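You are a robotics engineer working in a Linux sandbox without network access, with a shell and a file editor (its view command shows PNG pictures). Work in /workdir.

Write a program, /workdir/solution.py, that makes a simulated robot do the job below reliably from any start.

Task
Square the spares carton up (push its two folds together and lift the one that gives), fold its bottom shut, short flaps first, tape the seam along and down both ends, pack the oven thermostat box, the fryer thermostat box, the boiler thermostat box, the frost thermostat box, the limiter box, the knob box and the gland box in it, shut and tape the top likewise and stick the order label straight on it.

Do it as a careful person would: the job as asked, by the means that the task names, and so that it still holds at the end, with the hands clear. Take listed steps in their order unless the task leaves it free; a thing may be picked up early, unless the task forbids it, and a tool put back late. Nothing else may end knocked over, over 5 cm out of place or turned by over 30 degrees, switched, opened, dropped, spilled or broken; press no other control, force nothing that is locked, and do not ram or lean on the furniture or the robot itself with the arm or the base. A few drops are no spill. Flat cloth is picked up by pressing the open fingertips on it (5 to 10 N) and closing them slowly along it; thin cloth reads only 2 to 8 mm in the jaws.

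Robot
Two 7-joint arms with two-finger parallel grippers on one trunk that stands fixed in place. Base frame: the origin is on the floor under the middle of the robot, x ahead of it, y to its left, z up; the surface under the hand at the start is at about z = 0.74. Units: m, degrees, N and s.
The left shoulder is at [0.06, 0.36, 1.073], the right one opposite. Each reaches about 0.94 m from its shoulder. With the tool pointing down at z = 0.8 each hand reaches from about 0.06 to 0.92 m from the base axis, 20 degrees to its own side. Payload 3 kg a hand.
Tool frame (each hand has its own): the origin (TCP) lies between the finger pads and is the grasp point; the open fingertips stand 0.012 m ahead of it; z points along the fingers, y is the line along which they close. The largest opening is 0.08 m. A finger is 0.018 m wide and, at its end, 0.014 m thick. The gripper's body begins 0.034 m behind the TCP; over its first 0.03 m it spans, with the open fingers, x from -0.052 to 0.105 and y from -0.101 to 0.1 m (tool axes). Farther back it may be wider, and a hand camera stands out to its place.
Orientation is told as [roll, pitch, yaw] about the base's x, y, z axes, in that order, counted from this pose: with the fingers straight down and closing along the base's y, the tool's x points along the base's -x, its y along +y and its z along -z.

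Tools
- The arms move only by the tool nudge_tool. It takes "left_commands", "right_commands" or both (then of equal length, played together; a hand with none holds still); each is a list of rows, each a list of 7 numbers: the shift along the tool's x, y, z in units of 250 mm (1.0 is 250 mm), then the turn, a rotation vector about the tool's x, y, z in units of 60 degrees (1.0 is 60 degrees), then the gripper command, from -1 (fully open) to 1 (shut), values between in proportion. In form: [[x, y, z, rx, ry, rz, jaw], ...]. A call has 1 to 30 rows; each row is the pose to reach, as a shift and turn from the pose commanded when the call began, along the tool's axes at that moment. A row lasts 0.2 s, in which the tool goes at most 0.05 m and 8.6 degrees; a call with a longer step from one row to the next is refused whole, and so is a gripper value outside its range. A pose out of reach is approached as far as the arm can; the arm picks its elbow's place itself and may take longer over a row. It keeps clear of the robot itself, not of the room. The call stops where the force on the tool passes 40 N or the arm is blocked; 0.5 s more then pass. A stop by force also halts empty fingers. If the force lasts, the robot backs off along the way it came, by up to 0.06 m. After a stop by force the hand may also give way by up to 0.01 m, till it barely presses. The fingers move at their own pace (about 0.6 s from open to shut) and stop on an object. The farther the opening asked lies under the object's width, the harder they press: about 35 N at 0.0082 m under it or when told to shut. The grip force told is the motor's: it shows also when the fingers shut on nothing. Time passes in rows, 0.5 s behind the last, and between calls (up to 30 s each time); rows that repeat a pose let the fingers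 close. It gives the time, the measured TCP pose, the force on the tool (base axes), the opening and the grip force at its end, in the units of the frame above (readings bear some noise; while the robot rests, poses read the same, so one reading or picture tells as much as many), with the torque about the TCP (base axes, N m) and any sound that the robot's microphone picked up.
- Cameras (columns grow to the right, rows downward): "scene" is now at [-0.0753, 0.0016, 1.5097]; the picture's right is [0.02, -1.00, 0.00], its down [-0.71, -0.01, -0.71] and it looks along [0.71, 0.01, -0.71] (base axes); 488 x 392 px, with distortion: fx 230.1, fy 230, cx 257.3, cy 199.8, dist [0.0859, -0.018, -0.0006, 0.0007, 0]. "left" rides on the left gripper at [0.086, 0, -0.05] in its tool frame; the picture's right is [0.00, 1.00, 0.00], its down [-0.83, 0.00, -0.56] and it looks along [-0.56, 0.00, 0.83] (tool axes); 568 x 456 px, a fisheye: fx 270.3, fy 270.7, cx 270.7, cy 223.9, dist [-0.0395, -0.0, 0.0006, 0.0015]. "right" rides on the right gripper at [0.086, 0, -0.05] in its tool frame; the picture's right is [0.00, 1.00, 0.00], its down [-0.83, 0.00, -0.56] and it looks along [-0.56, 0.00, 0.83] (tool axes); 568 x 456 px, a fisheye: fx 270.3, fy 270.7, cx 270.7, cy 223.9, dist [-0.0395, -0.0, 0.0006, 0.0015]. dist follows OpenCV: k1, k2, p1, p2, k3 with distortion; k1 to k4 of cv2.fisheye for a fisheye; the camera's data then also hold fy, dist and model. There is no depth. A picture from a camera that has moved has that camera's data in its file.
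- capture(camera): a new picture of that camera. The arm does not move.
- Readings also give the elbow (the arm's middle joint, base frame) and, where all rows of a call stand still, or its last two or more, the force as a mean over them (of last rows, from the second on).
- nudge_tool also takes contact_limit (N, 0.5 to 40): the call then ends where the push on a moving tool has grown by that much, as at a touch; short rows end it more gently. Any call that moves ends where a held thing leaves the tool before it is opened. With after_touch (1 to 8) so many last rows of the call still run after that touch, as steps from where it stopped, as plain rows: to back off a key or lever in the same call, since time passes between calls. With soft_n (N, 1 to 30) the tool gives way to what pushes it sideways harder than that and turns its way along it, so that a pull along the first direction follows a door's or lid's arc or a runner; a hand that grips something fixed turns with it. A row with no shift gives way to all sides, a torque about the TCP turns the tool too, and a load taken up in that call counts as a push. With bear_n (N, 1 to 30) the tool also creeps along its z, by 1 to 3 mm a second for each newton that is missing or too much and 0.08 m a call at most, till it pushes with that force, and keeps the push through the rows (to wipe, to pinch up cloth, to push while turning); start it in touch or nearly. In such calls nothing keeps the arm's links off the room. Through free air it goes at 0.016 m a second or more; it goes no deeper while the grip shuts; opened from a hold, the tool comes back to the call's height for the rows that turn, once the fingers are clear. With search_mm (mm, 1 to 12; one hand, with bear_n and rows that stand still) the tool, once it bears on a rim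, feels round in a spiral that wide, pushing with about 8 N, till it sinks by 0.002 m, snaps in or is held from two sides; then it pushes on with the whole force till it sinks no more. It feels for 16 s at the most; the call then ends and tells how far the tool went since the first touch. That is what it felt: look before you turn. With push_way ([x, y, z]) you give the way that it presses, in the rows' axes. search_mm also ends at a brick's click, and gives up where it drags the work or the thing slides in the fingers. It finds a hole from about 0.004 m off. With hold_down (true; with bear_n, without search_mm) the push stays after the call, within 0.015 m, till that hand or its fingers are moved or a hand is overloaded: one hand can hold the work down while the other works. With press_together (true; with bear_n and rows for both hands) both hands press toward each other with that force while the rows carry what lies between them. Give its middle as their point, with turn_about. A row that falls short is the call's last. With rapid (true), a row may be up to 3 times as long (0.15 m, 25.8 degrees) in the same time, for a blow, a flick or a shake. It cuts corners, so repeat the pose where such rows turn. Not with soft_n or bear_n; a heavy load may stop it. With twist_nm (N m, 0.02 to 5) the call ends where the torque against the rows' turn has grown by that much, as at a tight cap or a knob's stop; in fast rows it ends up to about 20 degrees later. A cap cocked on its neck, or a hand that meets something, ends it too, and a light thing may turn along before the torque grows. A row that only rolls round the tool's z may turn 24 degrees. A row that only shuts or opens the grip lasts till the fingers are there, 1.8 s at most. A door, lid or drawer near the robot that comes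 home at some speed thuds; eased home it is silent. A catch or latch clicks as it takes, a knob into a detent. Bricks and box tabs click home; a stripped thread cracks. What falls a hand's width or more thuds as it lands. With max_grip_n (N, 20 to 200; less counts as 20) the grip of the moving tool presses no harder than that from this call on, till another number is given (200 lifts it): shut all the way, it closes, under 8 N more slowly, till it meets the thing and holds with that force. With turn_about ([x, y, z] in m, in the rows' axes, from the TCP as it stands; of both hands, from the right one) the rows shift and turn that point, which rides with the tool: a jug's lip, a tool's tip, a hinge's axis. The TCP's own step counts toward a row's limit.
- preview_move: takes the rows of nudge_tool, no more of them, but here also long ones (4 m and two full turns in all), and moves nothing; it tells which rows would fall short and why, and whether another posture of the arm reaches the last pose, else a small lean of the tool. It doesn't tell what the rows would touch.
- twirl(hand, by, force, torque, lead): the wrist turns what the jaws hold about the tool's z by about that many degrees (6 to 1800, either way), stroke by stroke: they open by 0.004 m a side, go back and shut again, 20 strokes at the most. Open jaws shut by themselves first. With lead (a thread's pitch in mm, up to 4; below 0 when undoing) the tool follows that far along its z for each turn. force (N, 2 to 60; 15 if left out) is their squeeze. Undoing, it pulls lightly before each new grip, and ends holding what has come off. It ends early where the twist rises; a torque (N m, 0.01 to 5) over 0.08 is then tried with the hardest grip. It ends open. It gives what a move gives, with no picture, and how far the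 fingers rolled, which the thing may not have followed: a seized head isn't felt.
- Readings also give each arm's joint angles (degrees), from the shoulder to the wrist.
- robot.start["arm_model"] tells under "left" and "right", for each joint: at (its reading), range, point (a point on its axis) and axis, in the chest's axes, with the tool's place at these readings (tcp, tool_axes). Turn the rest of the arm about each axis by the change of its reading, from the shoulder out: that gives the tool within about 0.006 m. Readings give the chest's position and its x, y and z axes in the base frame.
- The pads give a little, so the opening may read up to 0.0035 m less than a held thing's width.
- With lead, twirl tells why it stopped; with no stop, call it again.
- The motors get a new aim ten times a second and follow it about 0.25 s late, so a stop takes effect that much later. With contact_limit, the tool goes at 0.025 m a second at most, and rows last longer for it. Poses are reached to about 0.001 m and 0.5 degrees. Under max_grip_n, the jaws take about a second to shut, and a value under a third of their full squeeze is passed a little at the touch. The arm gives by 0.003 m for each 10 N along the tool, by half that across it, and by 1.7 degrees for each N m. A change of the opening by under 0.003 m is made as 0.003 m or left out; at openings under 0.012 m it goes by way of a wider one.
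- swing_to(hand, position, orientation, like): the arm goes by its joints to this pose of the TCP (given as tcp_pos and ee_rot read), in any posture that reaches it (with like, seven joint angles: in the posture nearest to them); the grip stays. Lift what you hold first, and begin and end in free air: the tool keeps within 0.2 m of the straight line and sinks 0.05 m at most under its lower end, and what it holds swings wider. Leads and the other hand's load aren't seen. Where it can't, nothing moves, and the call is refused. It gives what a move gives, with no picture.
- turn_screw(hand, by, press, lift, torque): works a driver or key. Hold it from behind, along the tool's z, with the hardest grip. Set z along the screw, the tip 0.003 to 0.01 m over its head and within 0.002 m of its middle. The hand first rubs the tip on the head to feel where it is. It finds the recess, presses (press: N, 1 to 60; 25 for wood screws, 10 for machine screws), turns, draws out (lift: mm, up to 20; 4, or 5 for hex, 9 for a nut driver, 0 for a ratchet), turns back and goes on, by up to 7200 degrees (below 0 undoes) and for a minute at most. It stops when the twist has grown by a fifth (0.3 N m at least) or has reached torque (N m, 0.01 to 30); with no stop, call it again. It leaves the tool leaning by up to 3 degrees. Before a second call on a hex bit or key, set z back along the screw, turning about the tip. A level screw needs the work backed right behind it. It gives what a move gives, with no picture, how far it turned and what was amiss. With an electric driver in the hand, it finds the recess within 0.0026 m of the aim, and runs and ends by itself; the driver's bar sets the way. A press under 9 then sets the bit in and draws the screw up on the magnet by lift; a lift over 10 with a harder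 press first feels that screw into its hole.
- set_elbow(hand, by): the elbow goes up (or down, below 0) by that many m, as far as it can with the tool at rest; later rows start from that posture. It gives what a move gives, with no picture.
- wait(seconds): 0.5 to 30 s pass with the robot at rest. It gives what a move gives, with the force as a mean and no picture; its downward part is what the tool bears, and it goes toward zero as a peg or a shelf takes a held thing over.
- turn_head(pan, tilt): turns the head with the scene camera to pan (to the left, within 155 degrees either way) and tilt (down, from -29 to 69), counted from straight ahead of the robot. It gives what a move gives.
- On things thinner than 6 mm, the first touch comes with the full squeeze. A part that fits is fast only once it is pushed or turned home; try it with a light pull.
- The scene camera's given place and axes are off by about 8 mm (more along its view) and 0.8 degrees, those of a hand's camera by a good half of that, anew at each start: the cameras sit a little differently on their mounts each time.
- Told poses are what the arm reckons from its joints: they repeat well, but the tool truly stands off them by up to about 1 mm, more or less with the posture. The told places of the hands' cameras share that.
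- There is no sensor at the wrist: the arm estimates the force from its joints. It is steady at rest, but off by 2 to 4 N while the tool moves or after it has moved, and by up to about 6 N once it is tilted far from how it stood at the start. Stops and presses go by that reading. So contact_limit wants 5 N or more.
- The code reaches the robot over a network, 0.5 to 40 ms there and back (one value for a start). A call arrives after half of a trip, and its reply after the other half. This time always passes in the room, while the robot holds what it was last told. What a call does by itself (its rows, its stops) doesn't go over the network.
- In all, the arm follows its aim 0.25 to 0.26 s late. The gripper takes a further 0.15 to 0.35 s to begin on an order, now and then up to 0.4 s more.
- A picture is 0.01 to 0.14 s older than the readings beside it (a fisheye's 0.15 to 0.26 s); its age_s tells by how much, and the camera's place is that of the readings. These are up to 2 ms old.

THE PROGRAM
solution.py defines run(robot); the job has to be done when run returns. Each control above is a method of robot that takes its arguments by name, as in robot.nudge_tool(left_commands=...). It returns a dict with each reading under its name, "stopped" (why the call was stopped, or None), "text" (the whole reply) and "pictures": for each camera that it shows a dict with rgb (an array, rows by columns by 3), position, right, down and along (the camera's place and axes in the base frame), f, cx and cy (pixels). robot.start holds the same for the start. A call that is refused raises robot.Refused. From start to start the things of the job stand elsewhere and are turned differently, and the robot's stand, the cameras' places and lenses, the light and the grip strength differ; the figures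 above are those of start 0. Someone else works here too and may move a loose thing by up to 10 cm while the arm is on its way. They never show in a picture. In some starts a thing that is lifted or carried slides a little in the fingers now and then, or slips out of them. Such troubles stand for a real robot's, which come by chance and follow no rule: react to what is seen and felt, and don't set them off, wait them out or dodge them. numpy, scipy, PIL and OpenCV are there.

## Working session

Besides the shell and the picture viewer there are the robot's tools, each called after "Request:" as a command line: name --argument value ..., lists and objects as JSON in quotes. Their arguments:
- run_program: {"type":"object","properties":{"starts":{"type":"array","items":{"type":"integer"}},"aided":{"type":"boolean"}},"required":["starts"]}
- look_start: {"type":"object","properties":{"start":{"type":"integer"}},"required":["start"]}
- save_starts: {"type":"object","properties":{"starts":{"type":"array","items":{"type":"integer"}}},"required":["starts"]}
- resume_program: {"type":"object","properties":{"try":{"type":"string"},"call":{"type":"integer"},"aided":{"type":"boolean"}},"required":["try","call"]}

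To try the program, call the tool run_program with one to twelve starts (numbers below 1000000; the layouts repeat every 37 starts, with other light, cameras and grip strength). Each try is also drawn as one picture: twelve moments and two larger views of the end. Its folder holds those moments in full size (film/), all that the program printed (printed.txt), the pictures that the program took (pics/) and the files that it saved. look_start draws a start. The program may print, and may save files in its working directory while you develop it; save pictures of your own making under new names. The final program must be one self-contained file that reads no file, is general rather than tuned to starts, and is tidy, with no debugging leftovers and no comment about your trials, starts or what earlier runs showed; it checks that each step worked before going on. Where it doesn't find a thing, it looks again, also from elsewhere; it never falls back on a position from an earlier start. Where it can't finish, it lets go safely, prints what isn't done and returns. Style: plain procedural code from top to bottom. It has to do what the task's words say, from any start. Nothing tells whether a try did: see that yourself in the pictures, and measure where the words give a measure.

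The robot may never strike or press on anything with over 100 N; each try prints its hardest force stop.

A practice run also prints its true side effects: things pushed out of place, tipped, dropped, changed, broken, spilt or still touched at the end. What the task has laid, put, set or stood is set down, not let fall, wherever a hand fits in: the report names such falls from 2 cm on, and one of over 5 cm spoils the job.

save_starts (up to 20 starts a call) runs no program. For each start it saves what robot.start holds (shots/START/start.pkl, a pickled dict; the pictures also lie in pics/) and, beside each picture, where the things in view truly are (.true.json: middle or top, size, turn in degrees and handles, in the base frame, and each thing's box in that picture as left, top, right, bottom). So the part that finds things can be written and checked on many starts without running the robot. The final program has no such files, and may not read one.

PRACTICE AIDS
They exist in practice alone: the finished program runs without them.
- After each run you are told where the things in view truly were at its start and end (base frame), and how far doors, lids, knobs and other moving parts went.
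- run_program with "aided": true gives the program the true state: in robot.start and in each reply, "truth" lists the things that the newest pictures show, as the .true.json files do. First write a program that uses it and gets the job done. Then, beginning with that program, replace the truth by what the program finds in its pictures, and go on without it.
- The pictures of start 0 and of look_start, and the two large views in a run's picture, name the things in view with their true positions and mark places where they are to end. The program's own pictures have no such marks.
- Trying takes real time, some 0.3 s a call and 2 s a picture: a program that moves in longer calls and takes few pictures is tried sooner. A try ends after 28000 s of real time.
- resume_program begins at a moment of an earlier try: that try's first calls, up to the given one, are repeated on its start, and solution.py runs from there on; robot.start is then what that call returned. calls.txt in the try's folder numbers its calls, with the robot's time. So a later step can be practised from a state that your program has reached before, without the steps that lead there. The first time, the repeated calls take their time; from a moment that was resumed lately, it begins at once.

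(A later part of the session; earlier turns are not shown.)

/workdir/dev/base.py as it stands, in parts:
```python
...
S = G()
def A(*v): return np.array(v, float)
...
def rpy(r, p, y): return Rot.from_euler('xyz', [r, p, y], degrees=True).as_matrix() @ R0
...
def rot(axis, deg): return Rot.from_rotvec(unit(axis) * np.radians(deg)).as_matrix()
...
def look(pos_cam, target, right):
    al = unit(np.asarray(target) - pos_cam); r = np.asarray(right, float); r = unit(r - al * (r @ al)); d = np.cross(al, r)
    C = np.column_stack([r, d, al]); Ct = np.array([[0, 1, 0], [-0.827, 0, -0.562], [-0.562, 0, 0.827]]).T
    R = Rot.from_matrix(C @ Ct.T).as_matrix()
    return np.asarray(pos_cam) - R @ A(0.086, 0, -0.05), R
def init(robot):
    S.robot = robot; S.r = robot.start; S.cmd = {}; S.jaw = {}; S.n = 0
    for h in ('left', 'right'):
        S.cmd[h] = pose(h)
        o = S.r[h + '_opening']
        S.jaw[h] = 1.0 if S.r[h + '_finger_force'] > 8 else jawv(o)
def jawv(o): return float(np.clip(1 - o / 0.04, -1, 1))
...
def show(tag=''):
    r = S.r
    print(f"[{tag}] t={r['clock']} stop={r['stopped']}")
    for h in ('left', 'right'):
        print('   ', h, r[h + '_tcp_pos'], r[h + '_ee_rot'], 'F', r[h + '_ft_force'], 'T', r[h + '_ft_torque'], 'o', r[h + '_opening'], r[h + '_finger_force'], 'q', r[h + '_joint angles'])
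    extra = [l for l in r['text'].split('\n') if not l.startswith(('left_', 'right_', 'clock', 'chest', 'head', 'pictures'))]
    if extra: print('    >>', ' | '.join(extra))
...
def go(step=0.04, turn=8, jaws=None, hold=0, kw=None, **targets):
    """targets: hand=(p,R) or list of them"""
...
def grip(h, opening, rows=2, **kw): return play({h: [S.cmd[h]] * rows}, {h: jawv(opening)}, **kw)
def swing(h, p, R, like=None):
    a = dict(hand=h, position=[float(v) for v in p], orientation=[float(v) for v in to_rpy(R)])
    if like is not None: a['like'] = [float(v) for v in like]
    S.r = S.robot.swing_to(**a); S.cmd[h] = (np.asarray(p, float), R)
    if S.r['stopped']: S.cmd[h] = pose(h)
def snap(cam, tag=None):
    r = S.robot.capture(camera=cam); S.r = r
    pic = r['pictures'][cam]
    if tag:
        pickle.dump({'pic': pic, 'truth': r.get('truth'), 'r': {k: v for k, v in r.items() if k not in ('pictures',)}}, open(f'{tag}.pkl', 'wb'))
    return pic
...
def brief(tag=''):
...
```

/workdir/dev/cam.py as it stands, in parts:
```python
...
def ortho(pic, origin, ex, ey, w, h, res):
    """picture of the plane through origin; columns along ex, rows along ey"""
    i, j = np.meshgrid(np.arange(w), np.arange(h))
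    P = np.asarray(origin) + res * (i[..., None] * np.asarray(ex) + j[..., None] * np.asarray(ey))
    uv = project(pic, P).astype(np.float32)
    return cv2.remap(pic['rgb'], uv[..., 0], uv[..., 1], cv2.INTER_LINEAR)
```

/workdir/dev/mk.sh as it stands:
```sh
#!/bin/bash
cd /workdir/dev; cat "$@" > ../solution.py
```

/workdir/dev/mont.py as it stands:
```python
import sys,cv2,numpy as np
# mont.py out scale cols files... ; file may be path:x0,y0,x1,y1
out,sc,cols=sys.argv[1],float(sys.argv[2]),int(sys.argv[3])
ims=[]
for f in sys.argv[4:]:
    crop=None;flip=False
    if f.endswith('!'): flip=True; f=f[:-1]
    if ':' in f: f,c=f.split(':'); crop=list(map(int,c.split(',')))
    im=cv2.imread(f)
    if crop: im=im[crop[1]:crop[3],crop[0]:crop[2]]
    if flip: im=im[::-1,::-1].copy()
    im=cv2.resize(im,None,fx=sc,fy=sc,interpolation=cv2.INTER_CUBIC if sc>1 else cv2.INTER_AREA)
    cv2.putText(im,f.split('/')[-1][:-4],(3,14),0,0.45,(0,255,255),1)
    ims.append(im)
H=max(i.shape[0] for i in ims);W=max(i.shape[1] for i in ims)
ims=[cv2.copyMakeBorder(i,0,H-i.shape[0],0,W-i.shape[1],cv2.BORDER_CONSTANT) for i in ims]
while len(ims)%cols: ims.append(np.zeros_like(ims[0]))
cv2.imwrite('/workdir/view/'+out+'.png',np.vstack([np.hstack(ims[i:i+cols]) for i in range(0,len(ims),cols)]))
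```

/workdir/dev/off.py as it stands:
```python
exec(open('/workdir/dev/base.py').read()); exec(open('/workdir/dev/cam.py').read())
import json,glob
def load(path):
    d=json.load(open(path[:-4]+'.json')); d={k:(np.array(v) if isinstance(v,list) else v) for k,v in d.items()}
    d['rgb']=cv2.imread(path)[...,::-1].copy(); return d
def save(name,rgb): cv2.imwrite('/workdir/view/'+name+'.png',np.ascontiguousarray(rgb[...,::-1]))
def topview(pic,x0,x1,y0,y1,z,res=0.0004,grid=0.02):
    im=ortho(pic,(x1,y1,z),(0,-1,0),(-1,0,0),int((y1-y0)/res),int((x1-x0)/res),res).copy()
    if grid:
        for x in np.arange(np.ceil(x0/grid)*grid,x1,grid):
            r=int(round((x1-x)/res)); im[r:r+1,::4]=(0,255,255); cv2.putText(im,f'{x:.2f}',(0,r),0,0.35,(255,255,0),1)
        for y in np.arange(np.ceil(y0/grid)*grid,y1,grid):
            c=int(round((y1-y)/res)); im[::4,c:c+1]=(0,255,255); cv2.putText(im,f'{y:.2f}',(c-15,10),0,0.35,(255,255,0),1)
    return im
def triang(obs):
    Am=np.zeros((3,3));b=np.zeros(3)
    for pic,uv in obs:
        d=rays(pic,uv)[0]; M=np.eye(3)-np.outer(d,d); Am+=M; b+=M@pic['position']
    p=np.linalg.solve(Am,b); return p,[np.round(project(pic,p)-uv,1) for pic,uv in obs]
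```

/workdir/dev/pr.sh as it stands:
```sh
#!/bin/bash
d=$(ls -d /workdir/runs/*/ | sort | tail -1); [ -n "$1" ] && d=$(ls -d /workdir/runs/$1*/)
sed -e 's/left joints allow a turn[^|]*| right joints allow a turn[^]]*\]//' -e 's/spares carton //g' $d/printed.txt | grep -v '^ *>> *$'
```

Request:
resume_program --try "011_start5" --call 29 --aided true

```text
start 5: the program ran to its end; ended at 65 s after 18 calls; force stops 0; side effects: none; picture: runs/013_start5/film.png
truly, at the start (base frame, m): spares carton middle [0.635, 0.07, 0.742], turned -90.0 degrees; oven thermostat box middle [0.53, 0.245, 0.76], turned -113.0 degrees; spares carton inside top [0.59, 0.07, 0.828], turned -90.0 degrees; fryer thermostat box middle [0.645, 0.265, 0.76], turned -93.0 degrees; boiler thermostat box middle [0.841, 0.105, 0.76], turned 126.0 degrees; frost thermostat box middle [0.593, 0.42, 0.76], turned 90.0 degrees; limiter box middle [0.909, 0.337, 0.758], turned 97.0 degrees; knob box middle [0.897, 0.27, 0.761], turned -177.0 degrees; gland box middle [0.822, 0.192, 0.755], turned 82.0 degrees; order label middle [0.675, -0.485, 0.815], turned -90.0 degrees; spares carton back bottom flap middle [0.541, -0.1, 0.752], turned to 0.0 degrees (shut 90.0, open 0.0); spares carton back wall middle [0.635, -0.1, 0.752], turned to 178.0 degrees (shut 90.0, open 0.0); spares carton front bottom flap middle [0.541, 0.07, 0.742], turned to 0.0 degrees (shut 90.0, open 0.0); spares carton back top flap middle [0.729, -0.1, 0.752], turned to 0.0 degrees (shut 90.0, open 0.0); red tape gun middle [0.654, -0.325, 0.769], turned 0.0 degrees; spares carton left bottom flap middle [0.545, 0.105, 0.749], turned to 0.0 degrees (shut 90.0, open 0.0)
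truly, at the end (base frame, m): spares carton middle [0.635, 0.007, 0.742], turned -90.0 degrees; oven thermostat box middle [0.53, 0.245, 0.76], turned -113.0 degrees; spares carton inside top [0.59, 0.007, 0.829], turned -90.0 degrees; fryer thermostat box middle [0.645, 0.265, 0.76], turned -93.0 degrees; boiler thermostat box middle [0.841, 0.105, 0.76], turned 126.0 degrees; frost thermostat box middle [0.593, 0.42, 0.76], turned 90.0 degrees; limiter box middle [0.909, 0.337, 0.758], turned 97.0 degrees; knob box middle [0.897, 0.27, 0.761], turned -177.0 degrees; gland box middle [0.822, 0.192, 0.755], turned 82.0 degrees; order label middle [0.675, -0.485, 0.815], turned -90.0 degrees; spares carton left wall middle [0.635, 0.071, 0.808], turned to 47.9 degrees (shut 90.0, open 0.0); spares carton left bottom flap middle [0.545, 0.071, 0.808], turned to 0.1 degrees (shut 90.0, open 0.0); spares carton left top flap middle [0.725, 0.07, 0.808], turned to 0.1 degrees (shut 90.0, open 0.0); spares carton front bottom flap middle [0.541, 0.007, 0.742], turned to -0.0 degrees (shut 90.0, open 0.0); spares carton back wall middle [0.634, -0.107, 0.872], turned to 132.1 degrees (shut 90.0, open 0.0); spares carton right wall middle [0.634, -0.172, 0.806], turned to 47.9 degrees (shut 90.0, open 0.0)
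truly, parts that move: spares carton back bottom flap turns from 90 (shut) to 0 (open) degrees: 0 at the start, 0 to 0 on the way, 0 at the end; spares carton back wall turns from 90 (shut) to 0 (open) degrees: 178 at the start, 48 to 178 on the way, 132.1 at the end; spares carton front bottom flap turns from 90 (shut) to 0 (open) degrees: 0 at the start, 0 to 0 on the way, -0 at the end; spares carton back top flap turns from 90 (shut) to 0 (open) degrees: 0 at the start, 0 to 0 on the way, 0 at the end; spares carton left bottom flap turns from 90 (shut) to 0 (open) degrees: 0 at the start, 0 to 0.1 on the way, 0.1 at the end; spares carton left wall turns from 90 (shut) to 0 (open) degrees: 101.4 at the start, 45.2 to 132 on the way, 47.9 at the end; spares carton right wall turns from 90 (shut) to 0 (open) degrees: 101.4 at the start, 45.2 to 132 on the way, 47.9 at the end; spares carton left top flap turns from 90 (shut) to 0 (open) degrees: 0 at the start, 0 to 0.1 on the way, 0.1 at the end
110  [-1.0 0.7 -1.1] [-0.7 -2.9 2.3] lw=111.0 [0.59, -0.029, 0.886] -90.0
120  [-3.8 3.1 -1.1] [-3.6 -3.2 2.3] lw=121.5 [0.59, -0.035, 0.887] -90.0
130  [-2.0 0.7 -0.3] [-1.5 -3.3 2.1] lw=132.0 [0.59, -0.038, 0.888] -90.0
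115  [-2.9 0.0 -1.6] [-0.6 -0.3 -1.1] lw=113.4 [0.59, -0.039, 0.889] -90.0
100  [-3.3 -1.0 -1.8] [-1.8 0.6 -1.4] lw=56.0 [0.59, -0.04, 0.879] -90.0
95  [-2.4 0.7 -1.4] [-1.6 0.0 -1.5] lw=45.3 [0.59, -0.027, 0.87] -90.0
93  [-1.7 -1.2 -1.4] [-1.6 -0.6 -1.4] lw=45.2 [0.59, -0.02, 0.854] -90.0
relL  [-1.4 -3.7 -1.3] [-1.6 -0.6 -1.4] lw=45.2 [0.59, -0.016, 0.851] -90.0
relL  [-2.0 -1.3 -3.0] [-1.8 -0.5 -1.4] lw=47.7 None None
relR  [-1.9 -1.3 -3.2] [-1.2 0.3 -0.6] lw=47.9 None None
relR  [-1.9 -1.3 -3.2] [-1.9 0.4 -1.3] lw=47.9 None None
relR  [-1.8 -1.4 -3.2] [-1.4 -0.4 0.0] lw=47.9 None None
relR  [-2.0 -1.4 -3.1] [-1.8 1.3 -1.1] lw=47.9 None None
relR  [-2.0 -1.4 -3.2] [-2.2 -0.3 -0.2] lw=47.9 None None
relR  [-2.7 -1.5 -3.1] [-1.5 -0.3 -1.4] lw=47.9 None None
wait  [-2.8 -1.5 -3.0] [-1.3 -0.6 -1.3] lw=47.9 None None
```

```bash
cd /workdir/dev
cat > g1.py <<'EOF'

def run(robot):
    init(robot)
    D = rpy(0, 0, 0)
    go(right=(A(0.612, -0.342, 0.88), D), jaws={'right': jawv(0.06)})
    go(right=(A(0.612, -0.342, 0.769), D), step=0.02, hold=1); snap('right')
    grip('right', -0.01, 4); show('grip')
    go(right=(A(0.612, -0.342, 0.95), D), step=0.015, hold=3); show('lift'); snap('right'); brief()
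    go(right=(A(0.5, -0.1, 1.0), rpy(0, 0, 45)), step=0.02, turn=4, hold=3); show('mid')
    p, R = S.cmd['right']; g = lambda a, b, c: p + rot((0, 0, 1), 45) @ A(a, b, c)
    roller = g(0.183, -0.033, 0)
    for c, right in ((g(0.18, -0.02, 0.16), (-1, 0, 0)), (g(0.2, 0.11, 0.04), (-1, -1, 0)), (g(0.31, 0.02, 0.04), (-1, 0.5, 0))):
        pl, Rl = look(c, roller, right)
        try:
            swing('left', pl, Rl)
        except robot.Refused as e:
            print(e); continue
        snap('left'); brief()
    snap('scene')
EOF
./mk.sh base.py g1.py
```

```text
(no output)
```

Request:
run_program --starts '[5]' --aided true

```text
start 5: the program crashed; ended at 10 s after 6 calls; force stops 0; side effects: sp gun is still touched; picture: runs/014_start5/film.png
truly, at the start (base frame, m): spares carton middle [0.635, 0.07, 0.742], turned -90.0 degrees; oven thermostat box middle [0.53, 0.245, 0.76], turned -113.0 degrees; spares carton inside top [0.59, 0.07, 0.828], turned -90.0 degrees; fryer thermostat box middle [0.645, 0.265, 0.76], turned -93.0 degrees; boiler thermostat box middle [0.841, 0.105, 0.76], turned 126.0 degrees; frost thermostat box middle [0.593, 0.42, 0.76], turned 90.0 degrees; limiter box middle [0.909, 0.337, 0.758], turned 97.0 degrees; knob box middle [0.897, 0.27, 0.761], turned -177.0 degrees; gland box middle [0.822, 0.192, 0.755], turned 82.0 degrees; order label middle [0.675, -0.485, 0.815], turned -90.0 degrees; spares carton back bottom flap middle [0.541, -0.1, 0.752], turned to 0.0 degrees (shut 90.0, open 0.0); spares carton back wall middle [0.635, -0.1, 0.752], turned to 178.0 degrees (shut 90.0, open 0.0); spares carton front bottom flap middle [0.541, 0.07, 0.742], turned to 0.0 degrees (shut 90.0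, open 0.0); spares carton back top flap middle [0.729, -0.1, 0.752], turned to 0.0 degrees (shut 90.0, open 0.0); red tape gun middle [0.654, -0.325, 0.769], turned 0.0 degrees; spares carton left bottom flap middle [0.545, 0.105, 0.749], turned to 0.0 degrees (shut 90.0, open 0.0)
truly, at the end (base frame, m): spares carton middle [0.635, 0.07, 0.742], turned -90.0 degrees; oven thermostat box middle [0.53, 0.245, 0.76], turned -113.0 degrees; spares carton inside top [0.59, 0.07, 0.828], turned -90.0 degrees; fryer thermostat box middle [0.645, 0.265, 0.76], turned -93.0 degrees; boiler thermostat box middle [0.841, 0.105, 0.76], turned 126.0 degrees; frost thermostat box middle [0.593, 0.42, 0.76], turned 90.0 degrees; limiter box middle [0.909, 0.337, 0.758], turned 97.0 degrees; knob box middle [0.897, 0.27, 0.761], turned -177.0 degrees; gland box middle [0.822, 0.192, 0.755], turned 82.0 degrees; order label middle [0.675, -0.485, 0.815], turned -90.0 degrees; red tape gun middle [0.653, -0.325, 0.95], turned 0.0 degrees; label feeder middle [0.701, -0.485, 0.777], turned -90.0 degrees; spares carton right wall middle [0.635, -0.135, 0.745], turned to 2.0 degrees (shut 90.0, open 0.0); spares carton right bottom flap middle [0.545, -0.135, 0.745], turned to -0.0 degrees (shut 90.0, open 0.0); spares carton right top flap middle [0.725, -0.135, 0.745], turned to -0.0 degrees (shut 90.0, open 0.0); spares carton back wall middle [0.635, -0.1, 0.752], turned to 178.0 degrees (shut 90.0, open 0.0)
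truly, parts that move: spares carton back bottom flap turns from 90 (shut) to 0 (open) degrees: 0 at the start, 0 to 0 on the way, 0 at the end; spares carton back wall turns from 90 (shut) to 0 (open) degrees: 178 at the start, 178 to 178 on the way, 178 at the end; spares carton front bottom flap turns from 90 (shut) to 0 (open) degrees: 0 at the start, 0 to 0 on the way, 0 at the end; spares carton back top flap turns from 90 (shut) to 0 (open) degrees: 0 at the start, 0 to 0 on the way, 0 at the end; spares carton left bottom flap turns from 90 (shut) to 0 (open) degrees: 0 at the start, 0 to 0 on the way, 0 at the end; spares carton right wall turns from 90 (shut) to 0 (open) degrees: 2 at the start, 2 to 2 on the way, 2 at the end; spares carton right bottom flap turns from 90 (shut) to 0 (open) degrees: -0 at the start, -0 to -0 on the way, -0 at the end; spares carton right top flap turns from 90 (shut) to 0 (open) degrees: -0 at the start, -0 to -0 on the way, -0 at the end
[grip] t=5.8 stop=None
    left [0.5473, 0.3656, 1.0564] [0.0, 0.0, 0.0] F [-1.2, -0.7, 0.3] T [0.07, -0.16, -0.04] o 0.0799 0.1 q [-0.9, -9.3, 0.2, 131.5, 0.0, 57.8, -0.7]
    right [0.6123, -0.3418, 0.7684] [-0.1, 0.0, 0.1] F [1.8, 0.1, -0.3] T [0.08, 0.19, 0.17] o 0.0218 28.6 q [6.2, 32.3, -3.8, 124.7, 4.9, 23.1, -1.6]
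    >> right joints allow a turn about the tool's z of: [160.0, -250.0]
[lift] t=9.6 stop=None
    left [0.5473, 0.3655, 1.0565] [0.0, 0.0, 0.0] F [-1.0, -0.6, 0.0] T [0.06, -0.12, 0.0] o 0.0799 0.0 q [-0.9, -9.3, 0.2, 131.5, 0.0, 57.8, -0.7]
    right [0.6118, -0.3423, 0.9491] [0.1, -0.1, 0.0] F [0.3, 0.4, -4.0] T [-0.13, 0.37, 0.04] o 0.0218 28.7 q [7.5, 9.7, -5.7, 125.6, 1.5, 44.6, 0.7]
    >> right joints allow a turn about the tool's z of: [120.0, -210.0]
Traceback (most recent call last):
  File "solution.py", line 115, in run
    go(right=(A(0.612, -0.342, 0.95), D), step=0.015, hold=3); show('lift'); snap('right'); brief()
                                                                                            ~~~~~^^
  File "solution.py", line 99, in brief
    print(f"{tag} t={r['clock']} {'STOP ' + str(r['stopped']) if r['stopped'] else ''} L{f(r['left_tcp_pos'])} F{g(r['left_ft_force'])} o{r['left_opening']} R{f(r['right_tcp_pos'])} F{g(r['right_ft_force'])} o{r['right_opening']}", ' | '.join(snd))
                     ~^^^^^^^^^
KeyError: 'clock'
```

```bash
/workdir/dev/pr.sh | cut -c1-220 | grep -v '^    left' | head -9; cd $(ls -d /workdir/runs/*/ | tail -1)pics; python3 /workdir/dev/mont.py a 1.1 3 $(ls *.png | tail -n +4)
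```

```text
[grip] t=5.8 stop=None
    right [0.6123, -0.3418, 0.7684] [-0.1, 0.0, 0.1] F [1.8, 0.1, -0.3] T [0.08, 0.19, 0.17] o 0.0218 28.6 q [6.2, 32.3, -3.8, 124.7, 4.9, 23.1, -1.6]
    >> right joints allow a turn about the tool's z of: [160.0, -250.0]
[lift] t=9.6 stop=None
    right [0.6118, -0.3423, 0.9491] [0.1, -0.1, 0.0] F [0.3, 0.4, -4.0] T [-0.13, 0.37, 0.04] o 0.0218 28.7 q [7.5, 9.7, -5.7, 125.6, 1.5, 44.6, 0.7]
    >> right joints allow a turn about the tool's z of: [120.0, -210.0]
Traceback (most recent call last):
```

View /workdir/view/a.png

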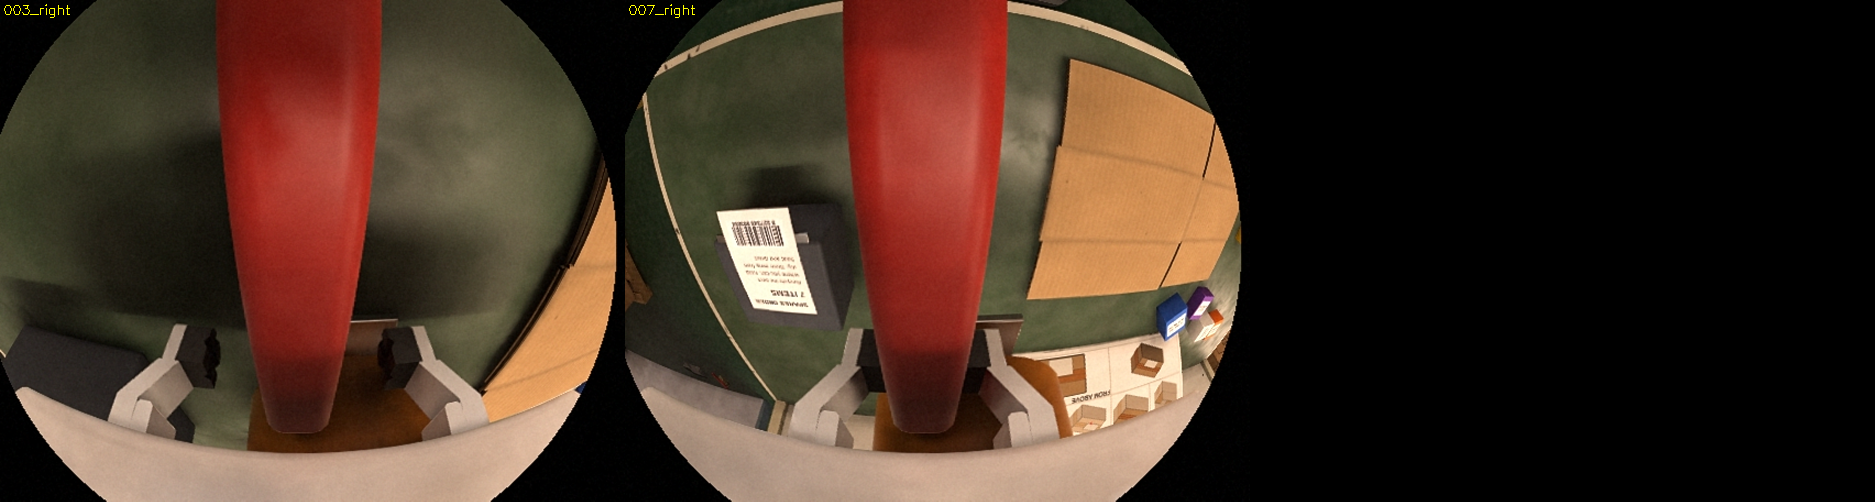

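```bash
cd /workdir/dev && sed -i "s/r = S.robot.capture(camera=cam); S.r = r/r = S.robot.capture(camera=cam); S.r = {**S.r, **r}/" base.py && ./mk.sh base.py g1.py
```

```text
(no output)
```

Request:
run_program --starts '[5]' --aided true

```text
start 5: the program ran to its end; ended at 22 s after 14 calls; force stops 0; side effects: sp gun is still touched; picture: runs/015_start5/film.png
truly, at the start (base frame, m): spares carton middle [0.635, 0.07, 0.742], turned -90.0 degrees; oven thermostat box middle [0.53, 0.245, 0.76], turned -113.0 degrees; spares carton inside top [0.59, 0.07, 0.828], turned -90.0 degrees; fryer thermostat box middle [0.645, 0.265, 0.76], turned -93.0 degrees; boiler thermostat box middle [0.841, 0.105, 0.76], turned 126.0 degrees; frost thermostat box middle [0.593, 0.42, 0.76], turned 90.0 degrees; limiter box middle [0.909, 0.337, 0.758], turned 97.0 degrees; knob box middle [0.897, 0.27, 0.761], turned -177.0 degrees; gland box middle [0.822, 0.192, 0.755], turned 82.0 degrees; order label middle [0.675, -0.485, 0.815], turned -90.0 degrees; spares carton back bottom flap middle [0.541, -0.1, 0.752], turned to 0.0 degrees (shut 90.0, open 0.0); spares carton back wall middle [0.635, -0.1, 0.752], turned to 178.0 degrees (shut 90.0, open 0.0); spares carton front bottom flap middle [0.541, 0.07, 0.742], turned to 0.0 degrees (shut 90.0, open 0.0); spares carton back top flap middle [0.729, -0.1, 0.752], turned to 0.0 degrees (shut 90.0, open 0.0); red tape gun middle [0.654, -0.325, 0.769], turned 0.0 degrees; spares carton left bottom flap middle [0.545, 0.105, 0.749], turned to 0.0 degrees (shut 90.0, open 0.0)
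truly, at the end (base frame, m): oven thermostat box middle [0.53, 0.245, 0.76], turned -113.0 degrees; spares carton inside top [0.59, 0.07, 0.828], turned -90.0 degrees; fryer thermostat box middle [0.645, 0.265, 0.76], turned -93.0 degrees; boiler thermostat box middle [0.841, 0.105, 0.76], turned 126.0 degrees; frost thermostat box middle [0.593, 0.42, 0.76], turned 90.0 degrees; gland box middle [0.822, 0.192, 0.755], turned 82.0 degrees; order label middle [0.675, -0.485, 0.815], turned -90.0 degrees; red tape gun middle [0.515, -0.061, 0.986], turned 45.0 degrees; spares carton left wall middle [0.635, 0.105, 0.749], turned to 2.0 degrees (shut 90.0, open 0.0); spares carton left top flap middle [0.725, 0.105, 0.749], turned to 0.0 degrees (shut 90.0, open 0.0); spares carton back bottom flap middle [0.541, -0.1, 0.752], turned to 0.0 degrees (shut 90.0, open 0.0); spares carton left bottom flap middle [0.545, 0.105, 0.749], turned to 0.0 degrees (shut 90.0, open 0.0); spares carton front bottom flap middle [0.541, 0.07, 0.742], turned to 0.0 degrees (shut 90.0, open 0.0); spares carton back wall middle [0.635, -0.1, 0.752], turned to 178.0 degrees (shut 90.0, open 0.0); spares carton back top flap middle [0.729, -0.1, 0.752], turned to 0.0 degrees (shut 90.0, open 0.0); carton leaflet middle [0.999, -0.02, 0.873], turned -90.0 degrees
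truly, parts that move: spares carton back bottom flap turns from 90 (shut) to 0 (open) degrees: 0 at the start, 0 to 0 on the way, 0 at the end; spares carton back wall turns from 90 (shut) to 0 (open) degrees: 178 at the start, 178 to 178 on the way, 178 at the end; spares carton front bottom flap turns from 90 (shut) to 0 (open) degrees: 0 at the start, 0 to 0 on the way, 0 at the end; spares carton back top flap turns from 90 (shut) to 0 (open) degrees: 0 at the start, 0 to 0 on the way, 0 at the end; spares carton left bottom flap turns from 90 (shut) to 0 (open) degrees: 0 at the start, 0 to 0 on the way, 0 at the end; spares carton right wall turns from 90 (shut) to 0 (open) degrees: 2 at the start, 2 to 2 on the way, 2 at the end; spares carton right bottom flap turns from 90 (shut) to 0 (open) degrees: -0 at the start, -0 to -0 on the way, -0 at the end; spares carton right top flap turns from 90 (shut) to 0 (open) degrees: -0 at the start, -0 to -0 on the way, -0 at the end
[grip] t=5.8 stop=None
    left [0.5472, 0.3656, 1.0565] [0.0, 0.0, 0.0] F [-2.7, 0.0, 0.5] T [0.12, -0.32, -0.1] o 0.0799 0.1 q [-0.9, -9.3, 0.2, 131.5, 0.0, 57.8, -0.7]
    right [0.6114, -0.342, 0.7686] [-0.1, 0.0, 0.0] F [-0.2, 1.5, -0.9] T [0.03, -0.12, 0.33] o 0.0218 28.7 q [6.2, 32.2, -3.8, 124.8, 4.9, 23.1, -1.6]
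    >> right joints allow a turn about the tool's z of: [160.0, -250.0]
[lift] t=9.6 stop=None
    left [0.5474, 0.3656, 1.0564] [0.0, 0.0, 0.0] F [-2.8, -0.4, -0.2] T [0.19, -0.28, -0.11] o 0.0799 0.0 q [-0.9, -9.3, 0.2, 131.5, 0.0, 57.8, -0.7]
    right [0.6119, -0.3423, 0.9497] [0.1, -0.1, 0.0] F [0.3, 0.8, -4.4] T [-0.08, 0.29, -0.04] o 0.0218 29.1 q [7.5, 9.7, -5.7, 125.5, 1.5, 44.8, 0.7]
    >> right joints allow a turn about the tool's z of: [120.0, -210.0]
 t=9.6  L[0.5474 0.3656 1.0564] F[-2.8 -0.4 -0.2] o0.0799 R[0.6119 -0.3423 0.9497] F[0.3 0.8 -4.4] o0.0218 
       gun=[0.654, -0.325, 0.95] y0.0 t0 carton=[0.635, 0.07, 0.742] y-90.0 t0 bw=178.0 in=[0.59, 0.07, 0.828] y-90.0 rbf=-0.0 rtf=-0.0 rw=2.0
[mid] t=13.5 stop=None
    left [0.5473, 0.3656, 1.0564] [0.0, 0.0, 0.0] F [-2.6, -0.9, -0.5] T [0.24, -0.26, 0.01] o 0.0799 0.1 q [-0.9, -9.3, 0.2, 131.5, 0.0, 57.8, -0.7]
    right [0.4995, -0.1003, 1.0] [-0.1, -0.1, 45.0] F [0.1, -0.8, -4.1] T [0.01, 0.05, 0.02] o 0.0218 28.3 q [21.3, -1.4, 9.3, 131.4, 0.2, 49.9, -14.6]
    >> right joints allow a turn about the tool's z of: [130.0, -190.0]
 t=16.2  L[0.6476 0.0515 1.0692] F[-0.2 -0.3 -0.6] o0.0799 R[0.4995 -0.1005 0.9999] F[0.4 -1.0 -4.2] o0.0218 
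       gun=[0.517, -0.059, 1.0] y45.0 t0 bbf=0.0 bw=178.0 fbf=0.0 in=[0.59, 0.07, 0.828] y-90.0 lw=2.0 rbf=-0.0 rw=2.0
 t=19.1  L[0.6093 0.0611 0.9740] F[-1.8 2.4 -2.5] o0.0795 R[0.5002 -0.1007 1.0001] F[-0.1 -2.5 -4.0] o0.0218 
       gun=[0.515, -0.061, 0.987] y45.0 t17 bbf=0.0 fbf=0.0 in=[0.59, 0.07, 0.828] y-90.0 lbf=0.0 ltf=0.0 lw=2.0 rbf=-0.0
 t=21.5  L[0.6779 0.0646 0.9735] F[-3.9 -3.6 -1.4] o0.0799 R[0.4999 -0.1002 0.9996] F[0.3 -0.1 -4.3] o0.0218 
       gun=[0.515, -0.061, 0.986] y45.0 t18 bbf=0.0 ftf=0.0 in=[0.59, 0.07, 0.828] y-90.0 lbf=0.0 ltf=0.0 lw=2.0 rbf=-0.0
```

```bash
cd $(ls -d /workdir/runs/*/ | tail -1)pics; python3 /workdir/dev/mont.py a 1.15 3 $(ls *left.png | tail -n +2)
```

```text
(no output)
```

View /workdir/view/a.png

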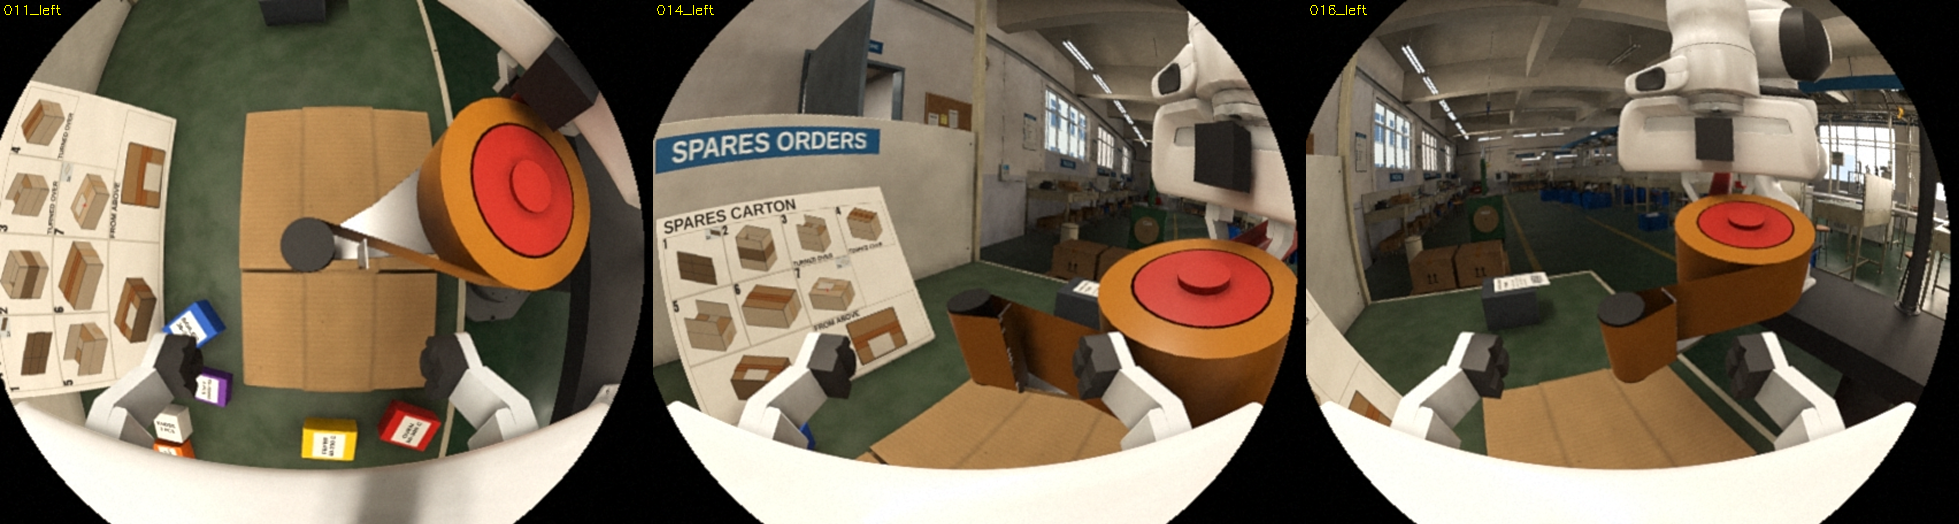

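```bash
cd /workdir/dev; python3 -c "
exec(open('off.py').read())
p=load('/workdir/runs/015_start5/pics/011_left.png')
o=A(0.4995,-0.1005,0.9999); Q=rot((0,0,1),45); ex,ey=Q[:,0],Q[:,1]
ims=[]
for dz in (0.026,0.024):
    res=0.00015
    im=ortho(p,o+ex*0.21+ey*0.03+A(0,0,dz),-ey,-ex,600,600,res).copy()
    for k in range(0,10):
        c=int(k*0.01/res); im[::5,c%600]=(0,255,255); im[c%600,::5]=(0,255,255)
        cv2.putText(im,str(30-10*k),(c,12),0,0.4,(255,255,0),1); cv2.putText(im,str(210-10*k),(0,c),0,0.4,(255,255,0),1)
    ims.append(im)
q=load('/workdir/runs/015_start5/pics/016_left.png')
ims[1]=cv2.resize(q['rgb'][230:350,235:355],(600,600),interpolation=cv2.INTER_CUBIC)
q=load('/workdir/runs/015_start5/pics/014_left.png')
ims.append(cv2.resize(q['rgb'][235:355,235:355],(600,600),interpolation=cv2.INTER_CUBIC))
save('a',np.hstack(ims)); print(Q.T@(p['position']-o))
"
```

```text
[ 0.17925157 -0.02029396  0.1606    ]
```

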